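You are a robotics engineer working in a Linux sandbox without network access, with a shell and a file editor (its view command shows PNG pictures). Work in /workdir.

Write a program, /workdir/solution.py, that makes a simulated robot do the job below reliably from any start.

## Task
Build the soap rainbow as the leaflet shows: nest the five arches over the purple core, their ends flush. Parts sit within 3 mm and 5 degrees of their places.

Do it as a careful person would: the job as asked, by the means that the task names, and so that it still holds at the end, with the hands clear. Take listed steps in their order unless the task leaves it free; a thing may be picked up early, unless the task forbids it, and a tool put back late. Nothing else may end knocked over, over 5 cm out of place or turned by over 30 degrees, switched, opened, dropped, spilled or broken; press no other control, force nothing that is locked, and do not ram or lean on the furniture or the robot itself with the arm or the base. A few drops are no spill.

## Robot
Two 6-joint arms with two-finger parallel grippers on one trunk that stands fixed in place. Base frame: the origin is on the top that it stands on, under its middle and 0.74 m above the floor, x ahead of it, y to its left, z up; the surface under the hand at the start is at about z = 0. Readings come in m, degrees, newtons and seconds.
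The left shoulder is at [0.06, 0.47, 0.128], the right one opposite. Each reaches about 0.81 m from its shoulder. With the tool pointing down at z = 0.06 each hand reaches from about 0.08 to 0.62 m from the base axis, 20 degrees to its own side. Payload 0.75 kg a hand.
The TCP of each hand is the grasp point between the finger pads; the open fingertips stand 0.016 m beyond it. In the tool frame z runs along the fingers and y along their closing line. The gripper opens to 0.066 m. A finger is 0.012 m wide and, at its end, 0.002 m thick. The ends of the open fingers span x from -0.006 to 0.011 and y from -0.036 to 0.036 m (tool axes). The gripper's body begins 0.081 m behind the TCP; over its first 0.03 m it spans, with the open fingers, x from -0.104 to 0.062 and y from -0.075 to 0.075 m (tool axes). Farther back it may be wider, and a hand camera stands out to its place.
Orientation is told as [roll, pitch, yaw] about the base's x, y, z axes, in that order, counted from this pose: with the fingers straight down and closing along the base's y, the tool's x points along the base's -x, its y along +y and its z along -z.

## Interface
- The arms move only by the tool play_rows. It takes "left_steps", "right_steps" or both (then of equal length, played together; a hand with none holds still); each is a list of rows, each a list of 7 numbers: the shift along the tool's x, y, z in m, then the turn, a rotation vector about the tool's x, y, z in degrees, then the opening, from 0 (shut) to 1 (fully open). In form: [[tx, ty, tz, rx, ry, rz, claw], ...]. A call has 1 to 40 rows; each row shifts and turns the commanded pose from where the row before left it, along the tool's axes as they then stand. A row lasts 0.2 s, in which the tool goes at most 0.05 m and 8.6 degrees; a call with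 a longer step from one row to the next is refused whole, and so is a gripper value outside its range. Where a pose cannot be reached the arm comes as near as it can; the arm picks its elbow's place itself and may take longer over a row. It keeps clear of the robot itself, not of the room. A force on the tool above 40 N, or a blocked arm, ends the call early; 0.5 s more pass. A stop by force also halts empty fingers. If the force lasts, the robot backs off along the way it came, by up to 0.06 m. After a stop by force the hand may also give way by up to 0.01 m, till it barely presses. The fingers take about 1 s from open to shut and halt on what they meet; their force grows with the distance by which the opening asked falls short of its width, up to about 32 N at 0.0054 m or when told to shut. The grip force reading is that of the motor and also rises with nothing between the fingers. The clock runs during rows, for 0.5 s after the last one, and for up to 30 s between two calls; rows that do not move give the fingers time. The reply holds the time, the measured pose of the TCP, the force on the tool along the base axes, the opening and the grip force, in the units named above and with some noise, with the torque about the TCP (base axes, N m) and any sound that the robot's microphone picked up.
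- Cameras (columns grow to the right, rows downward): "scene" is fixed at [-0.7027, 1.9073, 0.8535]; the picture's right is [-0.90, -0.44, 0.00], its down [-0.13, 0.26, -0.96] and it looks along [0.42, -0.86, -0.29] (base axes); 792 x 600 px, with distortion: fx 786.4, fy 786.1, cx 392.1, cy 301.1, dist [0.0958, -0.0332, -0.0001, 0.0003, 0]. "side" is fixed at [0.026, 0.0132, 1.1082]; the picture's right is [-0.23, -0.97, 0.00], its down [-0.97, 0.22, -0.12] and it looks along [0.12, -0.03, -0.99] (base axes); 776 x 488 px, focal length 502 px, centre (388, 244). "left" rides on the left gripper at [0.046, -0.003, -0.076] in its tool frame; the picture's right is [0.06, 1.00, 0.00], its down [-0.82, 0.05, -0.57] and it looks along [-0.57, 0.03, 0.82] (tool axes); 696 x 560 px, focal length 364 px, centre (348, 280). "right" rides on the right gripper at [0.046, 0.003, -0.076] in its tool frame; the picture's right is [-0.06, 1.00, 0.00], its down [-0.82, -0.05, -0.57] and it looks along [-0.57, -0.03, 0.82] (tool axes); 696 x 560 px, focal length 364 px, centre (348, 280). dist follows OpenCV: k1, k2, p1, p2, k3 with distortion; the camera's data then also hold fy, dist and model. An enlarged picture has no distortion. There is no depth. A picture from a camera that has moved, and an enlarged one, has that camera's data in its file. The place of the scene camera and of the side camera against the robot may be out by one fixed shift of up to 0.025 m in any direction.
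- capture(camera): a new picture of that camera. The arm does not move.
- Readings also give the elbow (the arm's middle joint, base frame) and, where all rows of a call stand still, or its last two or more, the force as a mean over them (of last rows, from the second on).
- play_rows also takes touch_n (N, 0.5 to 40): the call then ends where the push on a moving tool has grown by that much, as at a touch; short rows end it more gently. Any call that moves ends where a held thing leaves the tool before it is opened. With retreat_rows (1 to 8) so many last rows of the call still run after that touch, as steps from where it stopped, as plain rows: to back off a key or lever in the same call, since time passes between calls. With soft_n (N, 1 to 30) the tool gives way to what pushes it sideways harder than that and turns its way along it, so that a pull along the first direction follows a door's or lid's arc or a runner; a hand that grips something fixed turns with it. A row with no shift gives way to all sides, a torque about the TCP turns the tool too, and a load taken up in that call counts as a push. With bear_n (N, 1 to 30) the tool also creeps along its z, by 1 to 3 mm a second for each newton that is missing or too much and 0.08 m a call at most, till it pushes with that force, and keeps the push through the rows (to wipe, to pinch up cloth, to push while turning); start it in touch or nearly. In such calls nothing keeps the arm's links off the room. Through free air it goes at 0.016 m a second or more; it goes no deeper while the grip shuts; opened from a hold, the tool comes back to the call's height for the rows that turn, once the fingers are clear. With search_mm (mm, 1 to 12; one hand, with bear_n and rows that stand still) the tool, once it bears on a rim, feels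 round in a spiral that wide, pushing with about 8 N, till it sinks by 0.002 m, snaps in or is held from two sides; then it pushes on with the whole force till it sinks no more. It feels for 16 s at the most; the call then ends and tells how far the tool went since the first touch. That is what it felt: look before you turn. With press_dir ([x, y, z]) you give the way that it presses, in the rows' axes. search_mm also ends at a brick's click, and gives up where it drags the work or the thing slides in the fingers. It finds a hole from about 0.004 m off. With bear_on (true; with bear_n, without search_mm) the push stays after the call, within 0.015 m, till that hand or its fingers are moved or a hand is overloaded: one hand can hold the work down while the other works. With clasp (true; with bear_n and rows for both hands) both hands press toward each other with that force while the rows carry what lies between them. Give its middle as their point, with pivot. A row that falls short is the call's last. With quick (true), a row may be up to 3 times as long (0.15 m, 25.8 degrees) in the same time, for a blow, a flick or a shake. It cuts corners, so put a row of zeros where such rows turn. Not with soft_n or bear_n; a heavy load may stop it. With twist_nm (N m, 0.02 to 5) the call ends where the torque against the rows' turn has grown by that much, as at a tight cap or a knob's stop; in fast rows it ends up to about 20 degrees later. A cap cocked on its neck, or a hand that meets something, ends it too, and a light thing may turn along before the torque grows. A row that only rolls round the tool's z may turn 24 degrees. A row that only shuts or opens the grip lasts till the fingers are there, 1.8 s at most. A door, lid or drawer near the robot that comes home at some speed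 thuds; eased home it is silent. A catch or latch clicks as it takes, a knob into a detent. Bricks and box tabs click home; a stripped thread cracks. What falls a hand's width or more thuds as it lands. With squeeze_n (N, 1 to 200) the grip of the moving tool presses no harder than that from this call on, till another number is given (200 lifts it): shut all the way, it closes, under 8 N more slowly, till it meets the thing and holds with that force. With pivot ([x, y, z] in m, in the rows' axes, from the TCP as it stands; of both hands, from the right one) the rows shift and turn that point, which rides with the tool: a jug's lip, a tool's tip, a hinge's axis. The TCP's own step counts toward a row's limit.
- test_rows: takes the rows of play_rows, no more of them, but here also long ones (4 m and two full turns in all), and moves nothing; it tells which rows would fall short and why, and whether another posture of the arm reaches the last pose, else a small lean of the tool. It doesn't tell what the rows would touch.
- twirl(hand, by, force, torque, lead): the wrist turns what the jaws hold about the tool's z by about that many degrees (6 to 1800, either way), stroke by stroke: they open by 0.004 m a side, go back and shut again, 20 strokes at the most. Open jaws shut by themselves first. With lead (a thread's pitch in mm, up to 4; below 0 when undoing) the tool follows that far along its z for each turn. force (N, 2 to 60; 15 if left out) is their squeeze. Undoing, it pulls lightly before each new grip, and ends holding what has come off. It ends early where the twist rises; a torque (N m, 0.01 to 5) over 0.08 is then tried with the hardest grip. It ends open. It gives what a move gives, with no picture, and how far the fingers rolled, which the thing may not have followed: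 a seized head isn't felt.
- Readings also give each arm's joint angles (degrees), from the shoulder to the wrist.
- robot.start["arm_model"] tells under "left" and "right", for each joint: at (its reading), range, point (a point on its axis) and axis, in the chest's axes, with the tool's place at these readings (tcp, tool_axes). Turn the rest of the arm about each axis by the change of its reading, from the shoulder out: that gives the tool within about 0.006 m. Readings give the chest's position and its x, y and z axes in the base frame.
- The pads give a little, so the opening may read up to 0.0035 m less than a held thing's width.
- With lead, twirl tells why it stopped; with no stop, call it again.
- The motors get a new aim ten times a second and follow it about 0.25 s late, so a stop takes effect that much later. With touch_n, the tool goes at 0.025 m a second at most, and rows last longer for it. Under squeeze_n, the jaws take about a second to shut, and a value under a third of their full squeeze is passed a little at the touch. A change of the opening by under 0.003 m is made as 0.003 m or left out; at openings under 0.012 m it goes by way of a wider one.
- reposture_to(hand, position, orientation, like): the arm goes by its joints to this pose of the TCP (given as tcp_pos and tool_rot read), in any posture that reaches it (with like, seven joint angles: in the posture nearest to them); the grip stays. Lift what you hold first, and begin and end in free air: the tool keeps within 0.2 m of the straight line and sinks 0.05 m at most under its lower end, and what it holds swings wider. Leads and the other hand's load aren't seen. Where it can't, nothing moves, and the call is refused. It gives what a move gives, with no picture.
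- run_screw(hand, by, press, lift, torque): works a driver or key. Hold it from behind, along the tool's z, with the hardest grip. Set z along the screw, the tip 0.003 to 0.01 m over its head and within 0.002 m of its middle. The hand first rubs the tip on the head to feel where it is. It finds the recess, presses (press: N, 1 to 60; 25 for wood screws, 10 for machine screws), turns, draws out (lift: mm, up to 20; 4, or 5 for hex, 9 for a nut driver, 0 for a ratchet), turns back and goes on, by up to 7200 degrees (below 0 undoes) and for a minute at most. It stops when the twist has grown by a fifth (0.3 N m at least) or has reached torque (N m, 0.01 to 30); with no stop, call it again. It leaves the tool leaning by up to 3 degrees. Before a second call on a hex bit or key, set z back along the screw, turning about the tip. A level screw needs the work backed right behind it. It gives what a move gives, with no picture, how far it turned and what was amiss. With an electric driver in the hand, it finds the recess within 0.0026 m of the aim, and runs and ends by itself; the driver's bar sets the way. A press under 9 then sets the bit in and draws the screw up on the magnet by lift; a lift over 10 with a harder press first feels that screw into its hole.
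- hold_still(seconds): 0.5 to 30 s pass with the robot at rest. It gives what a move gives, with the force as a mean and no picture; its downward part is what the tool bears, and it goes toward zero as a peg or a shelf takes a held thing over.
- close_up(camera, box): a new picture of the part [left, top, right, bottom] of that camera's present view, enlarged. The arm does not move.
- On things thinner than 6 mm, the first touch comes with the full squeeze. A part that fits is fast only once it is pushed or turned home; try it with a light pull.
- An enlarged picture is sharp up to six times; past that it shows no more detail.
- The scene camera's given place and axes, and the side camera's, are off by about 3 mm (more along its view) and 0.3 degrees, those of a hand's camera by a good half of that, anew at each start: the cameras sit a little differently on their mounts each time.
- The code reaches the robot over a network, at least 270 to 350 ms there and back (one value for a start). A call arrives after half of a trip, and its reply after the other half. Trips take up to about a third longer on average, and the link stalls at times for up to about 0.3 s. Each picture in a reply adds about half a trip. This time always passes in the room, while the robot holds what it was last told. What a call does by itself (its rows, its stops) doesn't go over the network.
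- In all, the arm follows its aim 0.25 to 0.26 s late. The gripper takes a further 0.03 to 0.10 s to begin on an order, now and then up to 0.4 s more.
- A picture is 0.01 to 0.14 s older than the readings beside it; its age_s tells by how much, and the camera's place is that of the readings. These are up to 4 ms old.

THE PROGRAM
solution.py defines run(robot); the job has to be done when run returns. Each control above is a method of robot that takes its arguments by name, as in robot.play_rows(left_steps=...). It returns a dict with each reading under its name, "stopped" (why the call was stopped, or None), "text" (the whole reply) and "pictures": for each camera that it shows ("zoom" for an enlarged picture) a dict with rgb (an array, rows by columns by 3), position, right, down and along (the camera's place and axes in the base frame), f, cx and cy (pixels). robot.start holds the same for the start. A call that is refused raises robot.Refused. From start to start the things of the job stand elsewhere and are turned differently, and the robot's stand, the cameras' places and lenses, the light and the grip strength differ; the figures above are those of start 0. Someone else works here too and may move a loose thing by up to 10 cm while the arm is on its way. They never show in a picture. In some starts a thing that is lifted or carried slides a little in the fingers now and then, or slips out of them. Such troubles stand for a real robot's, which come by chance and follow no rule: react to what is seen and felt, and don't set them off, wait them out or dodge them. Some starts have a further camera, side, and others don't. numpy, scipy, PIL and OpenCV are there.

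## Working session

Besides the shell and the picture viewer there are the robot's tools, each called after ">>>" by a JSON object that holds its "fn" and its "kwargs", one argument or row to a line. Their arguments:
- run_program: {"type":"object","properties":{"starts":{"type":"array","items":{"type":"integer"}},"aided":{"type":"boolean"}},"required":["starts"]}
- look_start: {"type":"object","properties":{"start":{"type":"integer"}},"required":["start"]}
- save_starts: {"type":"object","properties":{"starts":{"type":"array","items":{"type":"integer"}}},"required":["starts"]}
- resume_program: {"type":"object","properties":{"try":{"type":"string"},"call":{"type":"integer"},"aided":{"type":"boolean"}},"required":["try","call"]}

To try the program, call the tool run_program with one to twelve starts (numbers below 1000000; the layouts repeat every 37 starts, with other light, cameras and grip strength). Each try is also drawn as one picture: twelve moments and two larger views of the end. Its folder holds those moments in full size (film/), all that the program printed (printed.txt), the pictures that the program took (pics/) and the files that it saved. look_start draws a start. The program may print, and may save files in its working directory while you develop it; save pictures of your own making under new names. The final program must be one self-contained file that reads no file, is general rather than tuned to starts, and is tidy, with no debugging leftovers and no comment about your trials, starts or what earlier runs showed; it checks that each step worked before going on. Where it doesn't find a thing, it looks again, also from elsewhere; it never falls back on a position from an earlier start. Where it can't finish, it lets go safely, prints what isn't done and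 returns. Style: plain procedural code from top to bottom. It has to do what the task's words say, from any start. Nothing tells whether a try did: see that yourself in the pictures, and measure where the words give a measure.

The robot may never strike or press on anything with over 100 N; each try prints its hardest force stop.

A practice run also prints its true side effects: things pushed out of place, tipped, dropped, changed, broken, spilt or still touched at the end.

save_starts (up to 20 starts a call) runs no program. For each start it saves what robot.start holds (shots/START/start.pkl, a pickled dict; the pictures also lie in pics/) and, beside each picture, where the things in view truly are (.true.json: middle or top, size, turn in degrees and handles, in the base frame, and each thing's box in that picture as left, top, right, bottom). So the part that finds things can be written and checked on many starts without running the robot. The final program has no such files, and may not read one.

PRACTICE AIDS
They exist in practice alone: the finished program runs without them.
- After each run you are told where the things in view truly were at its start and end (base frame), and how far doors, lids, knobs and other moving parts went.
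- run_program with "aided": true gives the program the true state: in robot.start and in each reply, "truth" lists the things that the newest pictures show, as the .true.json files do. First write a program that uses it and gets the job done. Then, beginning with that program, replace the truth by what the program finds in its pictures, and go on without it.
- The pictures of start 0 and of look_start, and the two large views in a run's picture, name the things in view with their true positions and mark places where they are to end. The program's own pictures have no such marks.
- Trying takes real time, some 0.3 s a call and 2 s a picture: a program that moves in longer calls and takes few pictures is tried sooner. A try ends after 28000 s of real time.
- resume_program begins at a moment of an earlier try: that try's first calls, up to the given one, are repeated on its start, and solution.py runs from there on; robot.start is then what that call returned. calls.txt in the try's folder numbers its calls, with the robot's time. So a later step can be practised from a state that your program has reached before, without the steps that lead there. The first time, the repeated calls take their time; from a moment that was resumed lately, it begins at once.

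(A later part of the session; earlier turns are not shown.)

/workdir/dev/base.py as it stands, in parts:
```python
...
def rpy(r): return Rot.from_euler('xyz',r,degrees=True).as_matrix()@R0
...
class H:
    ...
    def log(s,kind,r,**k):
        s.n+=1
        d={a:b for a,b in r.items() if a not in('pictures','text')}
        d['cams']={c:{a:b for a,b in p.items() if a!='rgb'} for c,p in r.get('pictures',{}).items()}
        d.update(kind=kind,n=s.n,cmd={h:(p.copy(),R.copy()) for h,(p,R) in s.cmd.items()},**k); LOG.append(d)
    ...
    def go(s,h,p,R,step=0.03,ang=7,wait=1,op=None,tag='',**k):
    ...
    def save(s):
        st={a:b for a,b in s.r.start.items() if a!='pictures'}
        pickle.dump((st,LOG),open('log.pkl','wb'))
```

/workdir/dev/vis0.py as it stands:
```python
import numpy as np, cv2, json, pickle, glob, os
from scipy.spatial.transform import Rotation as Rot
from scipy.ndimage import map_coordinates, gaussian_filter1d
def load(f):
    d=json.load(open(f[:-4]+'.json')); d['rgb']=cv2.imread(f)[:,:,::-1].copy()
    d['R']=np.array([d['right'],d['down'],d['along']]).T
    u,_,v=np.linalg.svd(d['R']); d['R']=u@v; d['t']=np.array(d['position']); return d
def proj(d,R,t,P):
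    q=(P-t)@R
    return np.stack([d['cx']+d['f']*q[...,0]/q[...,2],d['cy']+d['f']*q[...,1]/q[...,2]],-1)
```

View /workdir/v/s.png

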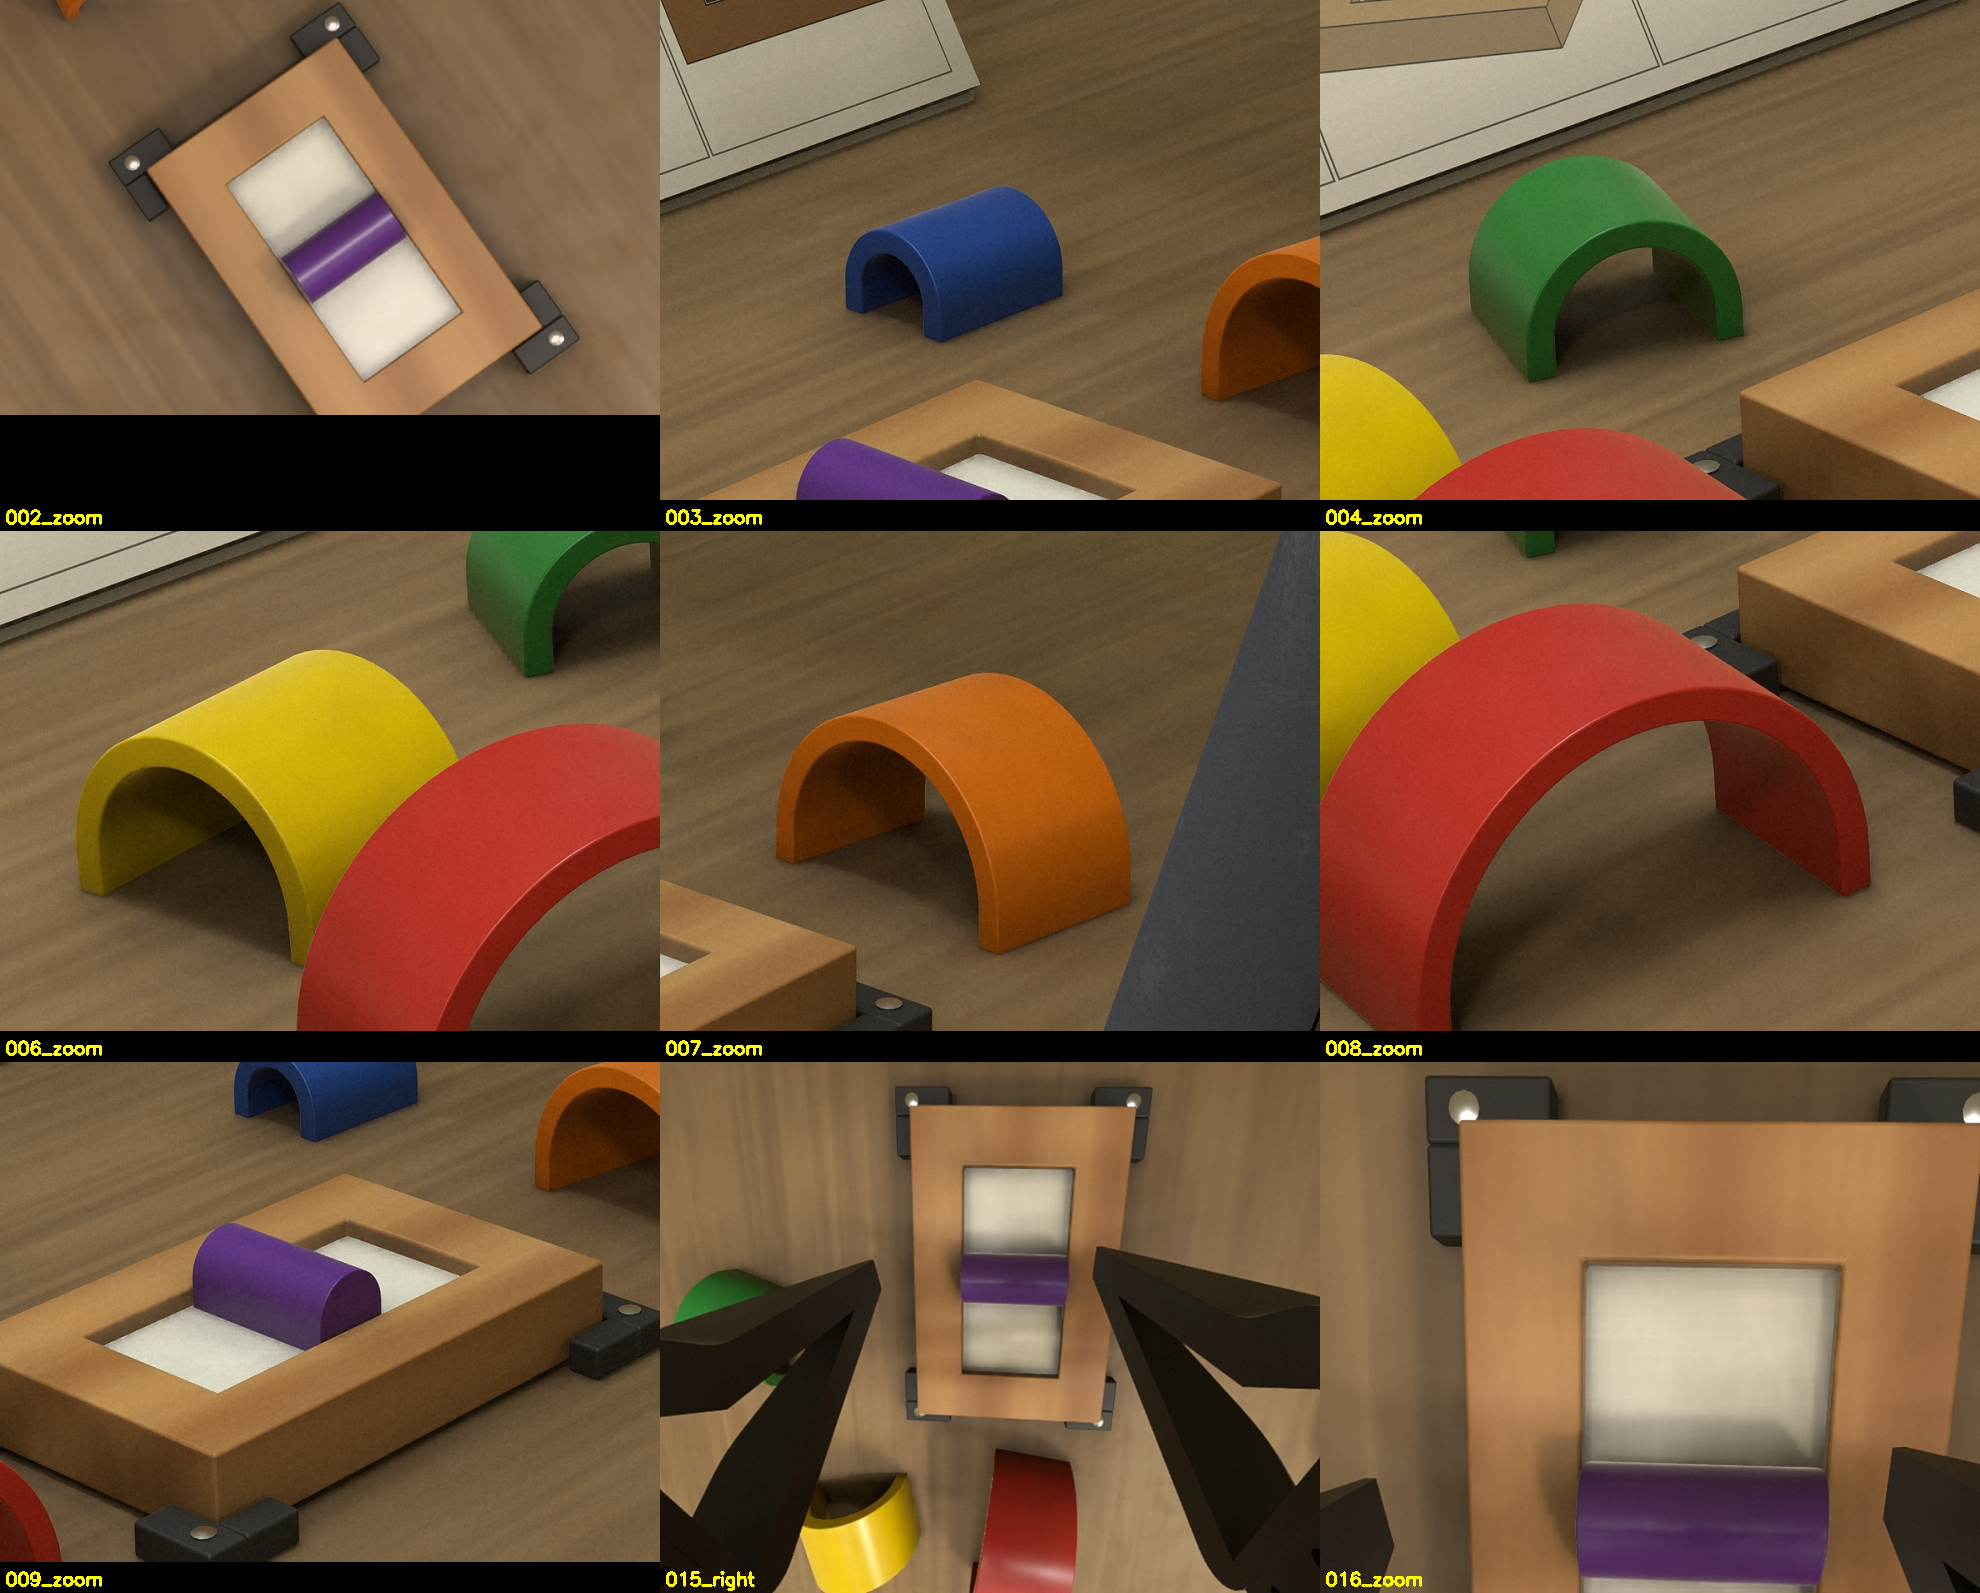

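```bash
cd /workdir; cat > dev/dims.py <<'E'
import sys; sys.path.insert(0,'/workdir/dev')
from vis0 import *
from scipy.optimize import least_squares
np.set_printoptions(linewidth=200,suppress=True,precision=2)
def seg(a,b,n=20,lo=.1,hi=.9):
    a,b=np.array(a,float),np.array(b,float); u=np.linspace(lo,hi,n)[:,None]; return a+u*(b-a),np.tile((b-a)/np.linalg.norm(b-a),(n,1))
def arc(r,y,zc,a0,a1,n=20):
    a=np.radians(np.linspace(a0,a1,n)); return np.c_[r*np.cos(a),y+0*a,zc+r*np.sin(a)],np.c_[-np.sin(a),0*a,np.cos(a)]
def run(f,pos,yaw,mk,g,names,fix=()):
    d=load(f); Rz=Rot.from_euler('z',yaw,degrees=True).as_matrix(); R=Rz.T@d['R']; t=Rz.T@(d['t']-pos)
    im=cv2.GaussianBlur(d['rgb'].astype(np.float32),(0,0),1.0); g=np.array(g,float)/1e3; sh=np.zeros(4)
    free=[i for i in range(len(g)) if names[i] not in fix]
    def pr(g,sh,e=0):
        parts=mk(g,t); P=np.vstack([p[0]+e*p[1] for p in parts]); return proj(d,R@Rot.from_rotvec([0,0,sh[3]]).as_matrix(),t+R@sh[:3],P)
    best=None
    G=np.sqrt(sum(cv2.Sobel(im,-1,a,b)**2 for a,b in((0,1),(1,0))).sum(2)); G=cv2.GaussianBlur(np.sqrt(G),(0,0),1.5)
    uv=pr(g,sh)
    for dx in range(-130,131,2):
        for dy in range(-130,131,2):
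            s=map_coordinates(G,(uv+[dx,dy]).T[::-1],order=0).mean()
            if best is None or s>best[0]: best=(s,dx,dy)
    sh[:2]=-np.array(best[1:])*np.linalg.norm(t)/d['f']
    for L in(6,4,3,3,2.5):
        uv=pr(g,sh); tt=pr(g,sh,1e-4)-uv; n=tt[:,::-1]*[1,-1]/np.linalg.norm(tt,axis=1)[:,None]
        s=np.arange(-L,L+.01,.25)
        p=np.stack([np.mean([map_coordinates(im[...,c],(uv[:,None]+n[:,None]*s[None,:,None]+k*n[:,None,::-1]*[1,-1]).T[::-1],order=1).T for k in range(-3,4)],0) for c in range(3)],-1)
        gr=gaussian_filter1d(np.linalg.norm(np.gradient(p,axis=1),axis=2),2,axis=1); m=uv+n*s[gr.argmax(1)][:,None]
        def fun(x):
            gg=g.copy(); gg[free]+=x[4:]; return ((pr(gg,sh+x[:4])-m)*n).sum(1)
        o=least_squares(fun,np.zeros(4+len(free)),loss='cauchy',f_scale=.5,x_scale=1e-3); sh+=o.x[:4]; g[free]+=o.x[4:]
    print(f[-12:],dict(zip(names,np.round(g*1e3,2).tolist())),sh*1e3,np.median(abs(o.fun)))
    o=cv2.resize(d['rgb'][:,:,::-1],None,fx=2,fy=2)
    for p in pr(g,sh): cv2.circle(o,tuple(np.round(2*p+.5).astype(int)),1,(255,255,255),-1)
    cv2.imwrite('/workdir/v/d_'+f[-12:],o)
def mkarch(g,t):
    R,r,leg,l=g; s=np.sign(t[1]); sx=np.sign(t[0]); v=np.array([t[0],t[2]-leg]); a0=np.degrees(np.arctan2(v[1],v[0])); a=np.radians(a0+sx*np.degrees(np.arccos(R/np.linalg.norm(v))))
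    o=[arc(R,s*l,leg,0,180,40),arc(r,s*l,leg,0,180,40),arc(R,-s*l,leg,*((0,100) if sx>0 else (80,180))),seg([sx*R,-l,0],[sx*R,l,0]),seg([R*np.cos(a),-l,leg+R*np.sin(a)],[R*np.cos(a),l,leg+R*np.sin(a)])]
    for k in(-1,1): o+=[seg([k*R,s*l,0],[k*r,s*l,0],6,.2,.8),seg([k*R,s*l,0],[k*R,s*l,leg],6),seg([k*r,s*l,0],[k*r,s*l,leg],6)]
    return o
p='/workdir/runs/005_start5/pics/'
run(p+'003_zoom.png',[.367,-.247,0],-2,mkarch,[18,12,8,22.5],['R','r','leg','l'],['l'])
run(p+'004_zoom.png',[.378,-.067,0],-110,mkarch,[25,19,8,22.5],['R','r','leg','l'],['l'])
run(p+'007_zoom.png',[.236,-.258,0],172,mkarch,[39,33,8,22.5],['R','r','leg','l'],['l'])
def mkm(g,t):
    ox,oy,px,py,H,F,r,zc,l=g
    o=[]
    for s in(-1,1):
        o+=[seg([-ox,s*oy,H],[ox,s*oy,H],30,.1 if s<0 else .1,.9),seg([s*ox,-oy,H],[s*ox,oy,H])]
    o+=[seg([-px,-py,H],[-r*1.5,-py,H]),seg([r*1.5,-py,H],[px,-py,H]),seg([-px,-py,H],[-px,py,H])]
    o+=[seg([px,-py,H],[px,py,H]),seg([px,-py,F],[px,py,F],20,.4,.9),seg([-px,py,H],[-r*2,py,H]),seg([-px,py,F],[-r*2,py,F],12,.3,.9)]
    v=np.array([t[0],t[2]-zc]); a=np.arctan2(v[1],v[0])-np.arccos(r/np.linalg.norm(v))
    o+=[arc(r,-l,zc,0,180),arc(r,l,zc,70,180),seg([-r,-l,F],[-r,l,F],20,.3,.9),seg([r*np.cos(a),-l,zc+r*np.sin(a)],[r*np.cos(a),l,zc+r*np.sin(a)])]
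    o+=[seg([-ox,-oy,0],[ox,-oy,0],20,.3,.7),seg([-ox,-oy,0],[-ox,oy,0],20,.3,.7)]
    return o
n=['ox','oy','px','py','H','F','r','zc','l']
run(p+'009_zoom.png',[.24,-.1,0],-90,mkm,[70,46,47,23.5,24,20,11,28,22.5],n,['oy'])
run('/workdir/runs/003_start5/pics/002_zoom.png',[.24,-.1,0],-90,mkm,[70,46,47,23.5,24,20,11,28,22.5],n,['oy'])
def mkt(g,t):
    ox,oy,px,py,r,l=g; H=.024; o=[]
    for s in(-1,1):
        o+=[seg([-ox,s*oy,H],[ox,s*oy,H],30,.2,.8),seg([s*ox,-oy,H],[s*ox,oy,H],20,.2,.8),seg([s*px,-py,H],[s*px,py,H]),seg([-px,s*py,H],[-r,s*py,H]),seg([px,s*py,H],[r,s*py,H]),seg([s*r,-l,.028],[s*r,l,.028])]
    return o
run(p+'002_zoom.png',[.24,-.1,0],-90,mkt,[70,46,47,23.5,11,22.5],['ox','oy','px','py','r','l'],['oy','l'])
run('/workdir/runs/003_start5/pics/004_zoom.png',[.24,-.1,0],-90,mkt,[70,46,47,23.5,11,22.5],['ox','oy','px','py','r','l'],['oy','l'])
E
python3 dev/dims.py
```

```text
003_zoom.png {'R': 18.02, 'r': 11.56, 'leg': 8.09, 'l': 22.5} [11.05 -1.5  -7.93  0.65] 0.2731556398981513
004_zoom.png {'R': 25.74, 'r': 19.26, 'leg': 8.21, 'l': 22.5} [ 15.21  -5.83 -23.07  -5.52] 0.2786046052805707
007_zoom.png {'R': 38.79, 'r': 32.35, 'leg': 8.48, 'l': 22.5} [10.04 -1.53 -4.94 -2.29] 0.44010609316626775
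009_zoom.png {'ox': 70.77, 'oy': 46.0, 'px': 47.4, 'py': 23.43, 'H': 24.11, 'F': 19.58, 'r': 10.86, 'zc': 27.72, 'l': 22.39} [10.57 -0.73  0.24 -3.62] 0.2422164414866222
002_zoom.png {'ox': 70.81, 'oy': 46.0, 'px': 47.54, 'py': 23.52, 'H': 24.17, 'F': 19.58, 'r': 10.84, 'zc': 27.77, 'l': 22.44} [10.73 -0.95 -1.21 -3.29] 0.20995855643017436
002_zoom.png {'ox': 70.31, 'oy': 46.0, 'px': 47.11, 'py': 23.49, 'r': 10.83, 'l': 22.5} [ -4.69 -16.11  -4.    -2.52] 0.24113863700920166
004_zoom.png {'ox': 70.27, 'oy': 46.0, 'px': 47.04, 'py': 23.43, 'r': 10.85, 'l': 22.5} [ -4.65 -16.07  -3.95  -2.86] 0.22610465039409672
```

View /workdir/v/d_009_zoom.png

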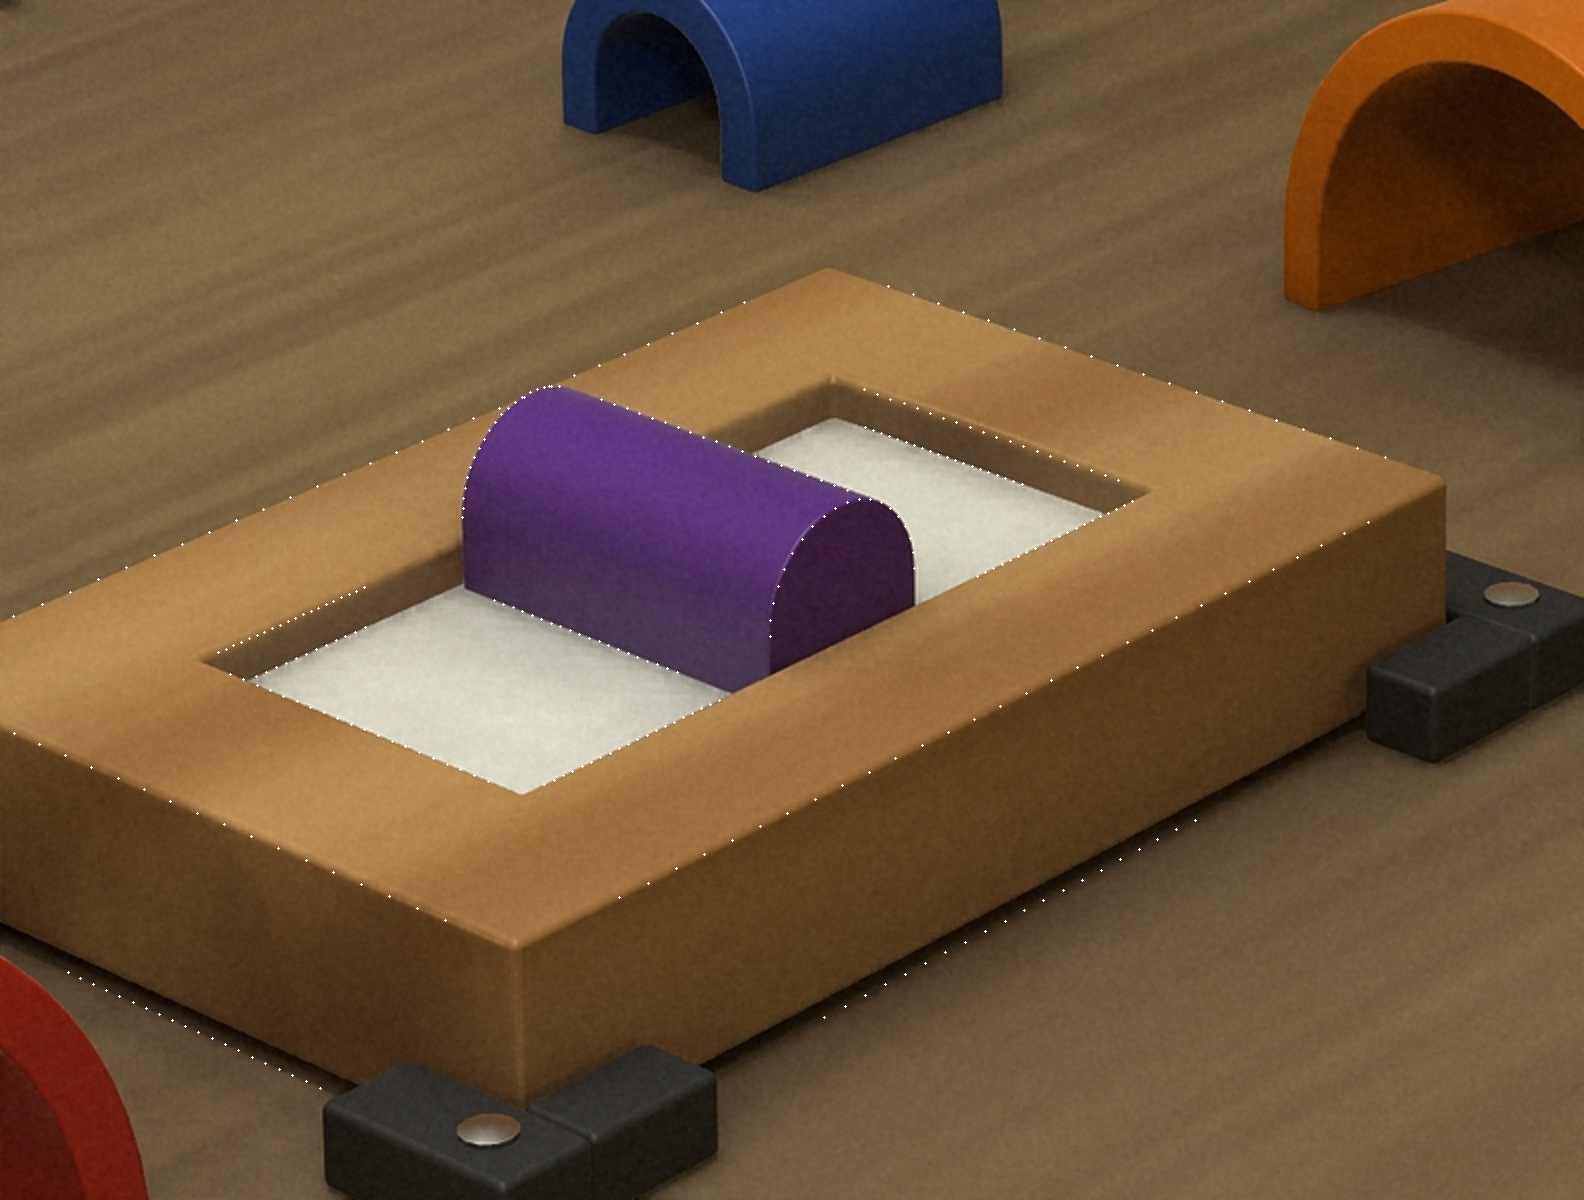

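```bash
cd /workdir; cat > dev/kin.py <<'E'
J6=[0,1,3,4,5,6]
def chain(m,q,chest):
    R=np.eye(3); t=np.zeros(3); ax=[]; pt=[]
    for k,i in enumerate(J6):
        a=np.array(m['axis'][i]); a=a/np.linalg.norm(a); p=np.array(m['point'][i])
        ax.append(R@a); pt.append(R@p+t+chest)
        Q=Rot.from_rotvec(a*np.radians(q[k]-m['at'][i])).as_matrix()
        t=R@(p-Q@p)+t; R=R@Q
    T=Rot.from_matrix(np.array(m['tool_axes']).T).as_matrix()
    tcp=R@m['tcp']+t+chest; ax=np.array(ax)
    J=np.vstack([np.cross(ax,tcp-np.array(pt)).T,ax.T])
    return tcp,R@T,J
def ik(m,q,chest,p,R):
    q=np.array(q,float)
    for _ in range(12):
        p0,R0_,J=chain(m,q,chest)
        q+=np.degrees(np.linalg.solve(J,np.r_[p-p0,Rot.from_matrix(R@R0_.T).as_rotvec()]))
    return q
E
cat > dev/an1.py <<'E'
import sys
exec(open('/workdir/dev/base.py').read()); exec(open('/workdir/dev/kin.py').read())
np.set_printoptions(linewidth=200,suppress=True,precision=2,floatmode='fixed',sign=' ')
st,L=pickle.load(open(sys.argv[1]+'/log.pkl','rb'))
ch=np.array([0,0,.128]); prev={}
for d in L:
    if d['kind']!='go': continue
    h=d['hand']; m=st['arm_model'][h]
    q=np.array(d[h+'_joint angles'])[J6]
    qc=ik(m,q,ch,*d['cmd'][h]); qm=ik(m,q,ch,np.array(d[h+'_tcp_pos']),rpy(d[h+'_tool_rot']))
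    if h in prev and (len(sys.argv)<3 or d['n'] in eval(sys.argv[2])): print('%3d %5.1f'%(d['n'],d['clock']),'dcmd',qc-prev[h][0],'err',qm-qc,'q-qm',(q-qm).round(1) if 0 else '')
    prev[h]=(qc,qm)
E
python3 dev/an1.py runs/004_start5 'list(range(0,60))+list(range(82,100))' | sed 's/q-qm//'
```

```text
  4   9.0 dcmd [-0.00  0.00 -0.00 -0.00  0.00 -0.00] err [-0.04  0.11  0.14 -0.43  0.43  0.67]  
  5  10.2 dcmd [ 0.00 -0.00  0.00  0.00 -0.00  0.00] err [-0.01  0.15  0.05 -0.43  0.48  0.70]  
  6  11.6 dcmd [ 0.00  0.00  0.00  0.00  0.00  0.00] err [-0.01  0.19 -0.03 -0.43  0.52  0.70]  
  7  13.0 dcmd [ -0.00   1.60   9.36  -0.00 -10.96   0.00] err [-0.04  0.04 -0.90 -0.42  0.55  0.66]  
  9  15.0 dcmd [-0.00  2.20  4.83 -0.00 -7.03  0.00] err [ 0.02  0.05 -0.82 -0.48  0.56  0.68]  
 11  16.5 dcmd [-0.13  0.08 -0.11 -0.00  0.04 -0.13] err [ 0.14  0.06 -0.68 -0.38  0.45  0.77]  
 12  17.6 dcmd [-0.12  0.08 -0.11 -0.00  0.04 -0.12] err [ 0.28  0.04 -0.60 -0.43  0.48  0.83]  
 13  18.6 dcmd [-0.12  0.08 -0.11 -0.00  0.04 -0.12] err [ 0.37 -0.06 -0.38 -0.43  0.36  0.82]  
 14  19.7 dcmd [-0.12  0.08 -0.12 -0.00  0.04 -0.12] err [ 0.47 -0.05 -0.21 -0.38  0.31  0.80]  
 15  20.8 dcmd [-0.12  0.08 -0.12 -0.00  0.04 -0.12] err [ 0.50  0.04 -0.16 -0.43  0.26  0.84]  
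 16  21.8 dcmd [-0.12  0.08 -0.12 -0.00  0.04 -0.12] err [ 0.47 -0.10 -0.01 -0.43  0.25  0.81]  
 17  22.9 dcmd [ 0.12 -0.08  0.12  0.00 -0.04  0.12] err [ 0.33 -0.01 -0.14 -0.43  0.29  0.68]  
 18  23.9 dcmd [ 0.12 -0.08  0.12  0.00 -0.04  0.12] err [ 0.19  0.07 -0.27 -0.43  0.33  0.54]  
 19  25.0 dcmd [ 0.12 -0.08  0.12  0.00 -0.04  0.12] err [ 0.08  0.22 -0.46 -0.47  0.47  0.44]  
 20  26.1 dcmd [ 0.12 -0.08  0.11  0.00 -0.04  0.12] err [-0.05  0.28 -0.56 -0.47  0.50  0.31]  
 21  27.2 dcmd [ 0.12 -0.08  0.11  0.00 -0.04  0.12] err [-0.17  0.34 -0.62 -0.47  0.51  0.19]  
 22  28.2 dcmd [ 0.13 -0.08  0.11  0.00 -0.04  0.13] err [-0.29  0.40 -0.69 -0.47  0.52  0.07]  
 23  29.3 dcmd [ 0.13 -0.08  0.11  0.00 -0.04  0.13] err [-0.34  0.48 -0.78 -0.47  0.53  0.02]  
 24  30.3 dcmd [ 0.13 -0.08  0.11  0.00 -0.04  0.13] err [-0.37  0.56 -0.88 -0.47  0.55 -0.01]  
 25  31.4 dcmd [ 0.13 -0.08  0.11  0.00 -0.04  0.13] err [-0.37  0.64 -0.89 -0.42  0.62 -0.02]  
 26  32.4 dcmd [ 0.13 -0.08  0.11  0.00 -0.03  0.13] err [-0.41  0.79 -1.05 -0.47  0.72 -0.05]  
 27  33.5 dcmd [ 0.13 -0.08  0.11  0.00 -0.03  0.13] err [-0.37  0.84 -0.92 -0.51  0.63  0.01]  
 28  34.6 dcmd [ 0.13 -0.07  0.11  0.00 -0.03  0.13] err [-0.28  0.87 -0.84 -0.46  0.65  0.18]  
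 29  35.8 dcmd [-0.13  0.07 -0.11 -0.00  0.03 -0.13] err [-0.09  0.76 -0.66 -0.46  0.58  0.27]  
 30  36.8 dcmd [-0.13  0.08 -0.11 -0.00  0.03 -0.13] err [ 0.02  0.65 -0.48 -0.41  0.42  0.37]  
 31  37.9 dcmd [-0.13  0.08 -0.11 -0.00  0.03 -0.13] err [ 0.14  0.56 -0.35 -0.41  0.38  0.49]  
 32  39.0 dcmd [-0.13  0.08 -0.11 -0.00  0.04 -0.13] err [ 0.26  0.55 -0.31 -0.46  0.44  0.62]  
 33  40.0 dcmd [-0.13  0.08 -0.11 -0.00  0.04 -0.13] err [ 0.40  0.50 -0.28 -0.50  0.55  0.77]  
 34  41.1 dcmd [-0.13  0.08 -0.11 -0.00  0.04 -0.13] err [ 0.39  0.39 -0.14 -0.46  0.43  0.75]  
 35  42.2 dcmd [ 0.06  0.16 -0.23  0.00  0.07  0.06] err [ 0.31  0.25  0.04 -0.46  0.39  0.67]  
 36  43.3 dcmd [ 0.06  0.16 -0.23  0.00  0.07  0.06] err [ 0.30  0.06  0.02 -0.51  0.47  0.67]  
 37  44.4 dcmd [ 0.06  0.16 -0.23  0.00  0.07  0.06] err [ 0.19  0.07 -0.04 -0.51  0.52  0.56]  
 38  45.5 dcmd [ 0.06  0.16 -0.23  0.00  0.08  0.06] err [ 0.11  0.01  0.08 -0.51  0.47  0.49]  
 39  46.6 dcmd [ 0.06  0.16 -0.24  0.00  0.08  0.06] err [ 0.09  0.19 -0.21 -0.51  0.57  0.46]  
 40  47.7 dcmd [ 0.06  0.16 -0.24  0.00  0.08  0.06] err [ 0.03  0.06 -0.05 -0.51  0.53  0.40]  
 41  48.8 dcmd [-0.06 -0.16  0.24 -0.00 -0.08 -0.06] err [ 0.05  0.27 -0.38 -0.46  0.56  0.41]  
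 42  49.8 dcmd [-0.06 -0.16  0.24 -0.00 -0.08 -0.06] err [ 0.13  0.42 -0.57 -0.52  0.48  0.50]  
 43  50.8 dcmd [-0.06 -0.16  0.23 -0.00 -0.08 -0.06] err [ 0.17  0.57 -0.79 -0.52  0.55  0.54]  
 44  51.8 dcmd [-0.06 -0.16  0.23 -0.00 -0.07 -0.06] err [ 0.23  0.78 -1.05 -0.52  0.59  0.60]  
 45  52.9 dcmd [-0.06 -0.16  0.23 -0.00 -0.07 -0.06] err [ 0.30  0.87 -0.90 -0.51  0.57  0.67]  
 46  54.0 dcmd [-0.06 -0.16  0.23 -0.00 -0.07 -0.06] err [ 0.36  1.06 -0.78 -0.51  0.49  0.73]  
 47  55.1 dcmd [-0.06 -0.16  0.23 -0.00 -0.07 -0.06] err [ 0.34  1.18 -0.88 -0.46  0.60  0.70]  
 48  56.2 dcmd [-0.06 -0.16  0.23 -0.00 -0.07 -0.06] err [ 0.39  1.31 -1.01 -0.46  0.60  0.74]  
 49  57.2 dcmd [-0.06 -0.16  0.23 -0.00 -0.07 -0.06] err [ 0.33  1.32 -0.91 -0.46  0.49  0.69]  
 50  58.3 dcmd [-0.06 -0.16  0.23 -0.00 -0.07 -0.06] err [ 0.38  1.38 -1.08 -0.46  0.60  0.74]  
 51  59.3 dcmd [-0.06 -0.16  0.23 -0.00 -0.07 -0.06] err [ 0.35  1.29 -0.81 -0.46  0.43  0.61]  
 52  60.4 dcmd [-0.06 -0.16  0.23 -0.00 -0.07 -0.06] err [ 0.36  1.26 -0.90 -0.46  0.53  0.62]  
 53  61.4 dcmd [ 0.06  0.16 -0.23  0.00  0.07  0.06] err [ 0.29  1.09 -0.64 -0.46  0.46  0.55]  
 54  62.4 dcmd [ 0.06  0.16 -0.23  0.00  0.07  0.06] err [ 0.23  0.95 -0.46 -0.51  0.50  0.61]  
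 55  63.5 dcmd [ 0.06  0.16 -0.23  0.00  0.07  0.06] err [ 0.14  0.74 -0.17 -0.46  0.34  0.50]  
 56  64.6 dcmd [ 0.06  0.16 -0.23  0.00  0.07  0.06] err [ 0.08  0.57  0.05 -0.46  0.28  0.44]  
 57  65.7 dcmd [ 0.06  0.16 -0.23  0.00  0.07  0.06] err [ 0.01  0.42  0.22 -0.46  0.25  0.37]  
 58  66.7 dcmd [ 0.06  0.16 -0.23  0.00  0.07  0.06] err [-0.02  0.23  0.31 -0.51  0.24  0.36]  
 59  67.8 dcmd [ 0.00 -0.07 -0.11  0.00  0.17 -0.00] err [-0.03  0.32  0.29 -0.46  0.29  0.33]  
 82  92.3 dcmd [ 0.00 -0.07 -0.11  0.00  0.17 -0.00] err [ 0.03  0.34 -0.07 -0.52  0.27  0.31]  
 83  93.6 dcmd [-0.00  1.80  2.49 -0.00 -4.30  0.00] err [ 0.00 -0.08 -0.76 -0.50  0.40  0.31]  
 86  96.3 dcmd [ 0.00 -4.01 -7.32  0.00 11.33 -0.00] err [-0.01  1.33  0.30 -0.48  0.04  0.32]  
 88  99.2 dcmd [-0.01 -0.00  0.00  0.03  0.00 44.98] err [ 0.03  1.06  0.09 -0.45  0.37 -0.37]  
 90 102.2 dcmd [-0.01 -0.01  0.02  0.03 -0.03 44.99] err [ 0.00  0.93  0.01 -0.32  0.14 -0.23]  
 93 105.8 dcmd [ 0.00 -0.02  0.03  0.00 -0.04 45.00] err [ 0.03  0.91 -0.05 -0.57  0.28  0.17]  
 95 108.9 dcmd [ 0.01 -0.01  0.02 -0.02 -0.03 45.02] err [ 0.03  0.78  0.02 -0.50 -0.04 -0.25]  
 97 113.3 dcmd [ -0.01   0.03  -0.04   0.02   0.07 -90.02] err [ 0.02  0.74 -0.05 -0.39  0.35  0.61]  
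 99 117.5 dcmd [  0.02   0.02  -0.02  -0.06   0.03 -89.96] err [ 0.00  0.70 -0.12 -0.49  0.19  0.71]  
```

```bash
cd /workdir; cat > dev/e3.py <<'E'
np.set_printoptions(linewidth=200,suppress=True,precision=2,floatmode='fixed',sign=' ')
def path(h,hand,poses,**k):
    rows=[]; p0,Rs=h.cmd[hand]
    for p,R in poses:
        rows.append([*map(float,Rs.T@(p-p0)),*map(float,np.degrees(Rot.from_matrix(Rs.T@R).as_rotvec())),h.op[hand]]); p0,Rs=p,R
    r=h.r.play_rows(**{hand+'_steps':rows},**k); h.cmd[hand]=(p0,Rs); h.last=r; h.log('go',r,hand=hand,tag='')
    if r['stopped']: print(r['stopped'])
    return r
def run(robot):
    h=H(robot); m=robot.start['arm_model']['right']; ch=np.array([0,0,.128])
    h.go('left',[0.3,0.42,0.25],rpy([0,0,0]))
    c=np.array([0.24,-0.1,.1]); R=rpy([0,0,90])
    h.go('right',c+[0,0,.1],R); r=h.go('right',c,R)
    J=chain(m,np.array(r['right_joint angles'])[J6],ch)[2]
    D=np.array([.38,.7,-.65,.5,.55,.6]); C=np.array([0,.65,-.3,0,0,0])
    rng=np.random.default_rng(0)
    def pose(p,dq):
        x=J@np.radians(dq); return p+x[:3],Rot.from_rotvec(x[3:]).as_matrix()@R
    def err(r,p):
        x=np.r_[np.array(r['right_tcp_pos'])-p,Rot.from_matrix(rpy(r['right_tool_rot'])@R.T).as_rotvec()]
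        return x,np.degrees(np.linalg.solve(J,x))
    for name,amps,rep in(('f2.5',np.linspace(2.5,.6,16),1),('f1.8',np.linspace(1.8,.6,16),1),('f1.4',np.linspace(1.4,.7,16),1),('s1.6',np.linspace(1.6,.5,12),2),('s1.3',np.linspace(1.3,.6,12),2)):
        E=[];Q=[];E2=[]
        for i in range(8):
            p=c+rng.uniform(-1,1,3)*.006
            seq=[pose(p,-C)]+[pose(p,-C+D*a*(-1)**k) for k,a in enumerate(amps) for _ in range(rep)]+[pose(p,-C)]
            r=path(h,'right',seq); x,q=err(r,p); E.append(x[:3]*1e3);Q.append(q)
            r=robot.hold_still(seconds=2); E2.append(err(r,p)[0][:3]*1e3-E[-1])
        print(name,'pos mean',np.mean(E,0),'sd',np.std(E,0),'q mean',np.mean(Q,0),'sd',np.std(Q,0),'drift',np.abs(E2).mean(0))
    h.save()
E
cat dev/base.py dev/kin.py dev/e3.py > solution.py
```

```text
(no output)
```

>>> {"fn": "run_program", "kwargs": {
  "starts": [5,12]
}}

```text
start 5: the program ran to its end; ended at 328 s after 83 calls; force stops 0; side effects: none; picture: runs/006_start5/film.png
truly, at the start (base frame, m): blue soap arch middle [0.367, -0.247, 0.013], turned -2.0 degrees; green soap arch middle [0.378, -0.067, 0.017], turned -110.0 degrees; yellow soap arch middle [0.328, 0.052, 0.02], turned 10.0 degrees; orange soap arch middle [0.236, -0.258, 0.024], turned 172.0 degrees; red soap arch middle [0.231, 0.051, 0.027], turned -98.0 degrees; clamp frame middle [0.29, 0.188, 0.004], turned 0.0 degrees; rainbow mould middle [0.24, -0.1, 0.02], turned -90.0 degrees; teal letter block middle [0.315, 0.27, 0.021], turned -90.0 degrees; rainbow leaflet middle [0.569, -0.161, 0.133], turned -89.0 degrees; letter rack middle [0.315, 0.36, 0.006], turned -90.0 degrees; stamp leaflet middle [0.529, 0.36, 0.133], turned -90.0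 degrees; soap stamp body middle [0.217, 0.36, 0.02], turned -90.0 degrees
truly, at the end (base frame, m): blue soap arch middle [0.367, -0.247, 0.013], turned -2.0 degrees; green soap arch middle [0.378, -0.067, 0.017], turned -110.0 degrees; yellow soap arch middle [0.328, 0.052, 0.02], turned 10.0 degrees; orange soap arch middle [0.236, -0.258, 0.024], turned 172.0 degrees; red soap arch middle [0.231, 0.051, 0.027], turned -98.0 degrees; rainbow mould middle [0.24, -0.1, 0.02], turned -90.0 degrees; yellow letter block middle [0.315, 0.33, 0.021], turned -90.0 degrees; letter rack middle [0.315, 0.36, 0.006], turned -90.0 degrees; soap stamp body middle [0.217, 0.36, 0.02], turned -90.0 degrees; red letter block middle [0.315, 0.3, 0.021], turned -90.0 degrees; teal letter block middle [0.315, 0.27, 0.021], turned -90.0 degrees; stamp leaflet middle [0.529, 0.36, 0.133], turned -90.0 degrees; clamp frame middle [0.29, 0.188, 0.004], turned 0.0 degrees; rainbow leaflet middle [0.569, -0.161, 0.133], turned -89.0 degrees
1  left [ 0.30  0.42  0.25] err [ 0.90  0.00  0.40] [-0.90  0.20  0.10] F [6.0, -2.5, 3.1] op 0.0659 0.1
2  right [ 0.24 -0.10  0.20] err [ 0.90 -3.20 -1.80] [-0.70 -0.20 -0.80] F [-5.6, -11.1, -3.9] op 0.0659 0.0
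3  right [ 0.24 -0.10  0.10] err [ 2.30  0.40  4.40] [ 0.30 -0.70 -0.50] F [1.0, 2.1, 4.5] op 0.0659 0.1
f2.5 pos mean [ 0.87 -2.67  0.88] sd [ 0.56  0.81  0.43] q mean [ 0.02 -0.33  0.30 -0.64  0.17  0.23] sd [ 0.05  0.09  0.12  0.09  0.12  0.09] drift [ 0.12  0.16  0.17]
f1.8 pos mean [ 0.60 -3.54  1.03] sd [ 0.55  0.46  0.30] q mean [ 0.04 -0.41  0.39 -0.74  0.30  0.38] sd [ 0.05  0.06  0.10  0.10  0.18  0.08] drift [ 0.06  0.14  0.28]
f1.4 pos mean [-0.12 -3.15  1.95] sd [ 0.62  0.72  1.24] q mean [ 0.19 -0.51  0.35 -0.82  0.36  0.55] sd [ 0.09  0.17  0.13  0.06  0.08  0.13] drift [ 0.10  0.15  0.12]
s1.6 pos mean [-0.46 -3.66  1.55] sd [ 0.58  0.62  0.60] q mean [ 0.22 -0.51  0.43 -0.84  0.41  0.59] sd [ 0.07  0.10  0.11  0.09  0.18  0.09] drift [ 0.09  0.15  0.11]
s1.3 pos mean [ 0.11 -4.50  1.92] sd [ 0.54  0.94  0.46] q mean [ 0.19 -0.60  0.48 -1.04  0.49  0.59] sd [ 0.10  0.12  0.14  0.09  0.17  0.10] drift [ 0.10  0.19  0.16]

start 12: the program ran to its end; ended at 328 s after 83 calls; force stops 0; side effects: none; picture: runs/006_start12/film.png
truly, at the start (base frame, m): blue soap arch middle [0.098, -0.04, 0.013], turned 85.0 degrees; green soap arch middle [0.389, 0.021, 0.017], turned -72.0 degrees; yellow soap arch middle [0.147, -0.299, 0.02], turned -121.0 degrees; orange soap arch middle [0.368, -0.11, 0.024], turned 109.0 degrees; red soap arch middle [0.104, -0.143, 0.027], turned 61.0 degrees; green letter block middle [0.315, 0.4, 0.021], turned -90.0 degrees; purple letter block middle [0.315, 0.37, 0.021], turned -90.0 degrees; stamp leaflet middle [0.529, 0.31, 0.133], turned -90.0 degrees; orange letter block middle [0.315, 0.34, 0.021], turned -90.0 degrees; blue letter block middle [0.315, 0.31, 0.021], turned -90.0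 degrees; letter rack middle [0.315, 0.31, 0.006], turned -90.0 degrees; yellow letter block middle [0.315, 0.28, 0.021], turned -90.0 degrees; red letter block middle [0.315, 0.25, 0.021], turned -90.0 degrees; soap stamp body middle [0.217, 0.31, 0.02], turned -90.0 degrees; teal letter block middle [0.315, 0.22, 0.021], turned -90.0 degrees; rainbow mould middle [0.24, -0.15, 0.02], turned -90.0 degrees
truly, at the end (base frame, m): blue soap arch middle [0.098, -0.04, 0.013], turned 85.0 degrees; green soap arch middle [0.389, 0.021, 0.017], turned -72.0 degrees; yellow soap arch middle [0.147, -0.299, 0.02], turned -121.0 degrees; orange soap arch middle [0.368, -0.11, 0.024], turned 109.0 degrees; red soap arch middle [0.104, -0.143, 0.027], turned 61.0 degrees; rainbow mould middle [0.24, -0.15, 0.02], turned -90.0 degrees; green letter block middle [0.315, 0.4, 0.021], turned -90.0 degrees; purple letter block middle [0.315, 0.37, 0.021], turned -90.0 degrees; orange letter block middle [0.315, 0.34, 0.021], turned -90.0 degrees; blue letter block middle [0.315, 0.31, 0.021], turned -90.0 degrees; clamp frame middle [0.29, 0.138, 0.004], turned 0.0 degrees; letter rack middle [0.315, 0.31, 0.006], turned -90.0 degrees; yellow letter block middle [0.315, 0.28, 0.021], turned -90.0 degrees; soap stamp body middle [0.217, 0.31, 0.02], turned -90.0 degrees; red letter block middle [0.315, 0.25, 0.021], turned -90.0 degrees; stamp leaflet middle [0.529, 0.31, 0.133], turned -90.0 degrees
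1  left [ 0.30  0.42  0.25] err [ 2.10  1.40 -1.80] [ 0.20  0.00  0.10] F [7.7, 0.0, 4.0] op 0.0659 0.1
2  right [ 0.24 -0.10  0.20] err [ 1.50 -3.10 -3.20] [-0.90 -0.50 -0.30] F [-4.5, -8.2, -4.9] op 0.0659 0.1
3  right [ 0.24 -0.10  0.10] err [ 2.10 -0.80  0.70] [-0.40 -0.70  0.00] F [0.5, -0.3, 3.8] op 0.0659 0.0
f2.5 pos mean [ 1.68 -2.88 -1.40] sd [ 0.45  0.71  0.86] q mean [-0.05  0.03  0.25 -0.74  0.15  0.15] sd [ 0.05  0.11  0.17  0.12  0.14  0.14] drift [ 0.11  0.11  0.15]
f1.8 pos mean [ 2.05 -2.15 -2.46] sd [ 0.60  0.52  0.57] q mean [ 0.00  0.34  0.01 -0.85  0.24  0.24] sd [ 0.09  0.09  0.10  0.03  0.09  0.09] drift [ 0.06  0.10  0.11]
f1.4 pos mean [ 1.41 -2.24 -2.48] sd [ 0.80  0.79  0.87] q mean [ 0.07  0.26  0.14 -0.83  0.16  0.40] sd [ 0.08  0.17  0.22  0.13  0.13  0.08] drift [ 0.06  0.21  0.17]
s1.6 pos mean [ 0.84 -1.89 -2.35] sd [ 0.31  0.58  0.46] q mean [ 0.01  0.23  0.15 -0.51  0.13  0.10] sd [ 0.10  0.12  0.13  0.17  0.11  0.17] drift [ 0.09  0.10  0.11]
s1.3 pos mean [ 1.01 -2.30 -2.01] sd [ 0.22  0.59  0.64] q mean [-0.04  0.24  0.06 -0.50  0.35  0.11] sd [ 0.05  0.11  0.16  0.07  0.17  0.15] drift [ 0.02  0.08  0.19]
```

```bash
cd /workdir; python3 - <<'E'
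import cv2,numpy as np,pickle
def g(im): return (255*(im/255.)**0.55).astype(np.uint8)
rows=[]
for f in('runs/004_start5/pics/010_right.png','runs/004_start5/pics/118_right.png'):
    a=cv2.imread(f); rows.append(cv2.resize(g(a[170:290,150:550]),None,fx=4,fy=4,interpolation=cv2.INTER_CUBIC))
M={c:np.zeros((560,696)) for c in('left','right')}
for i in range(37):
    s=pickle.load(open(f'shots/{i}/start.pkl','rb'))
    for c in M: M[c]+=s['pictures'][c]['rgb'].max(2)<50
rows.append(cv2.cvtColor(np.hstack([cv2.resize((M[c]*255/37).astype(np.uint8),(800,644)) for c in M]),cv2.COLOR_GRAY2BGR)[150:500])
cv2.imwrite('v/s.png',np.vstack(rows))
E
```

```text
(no output)
```

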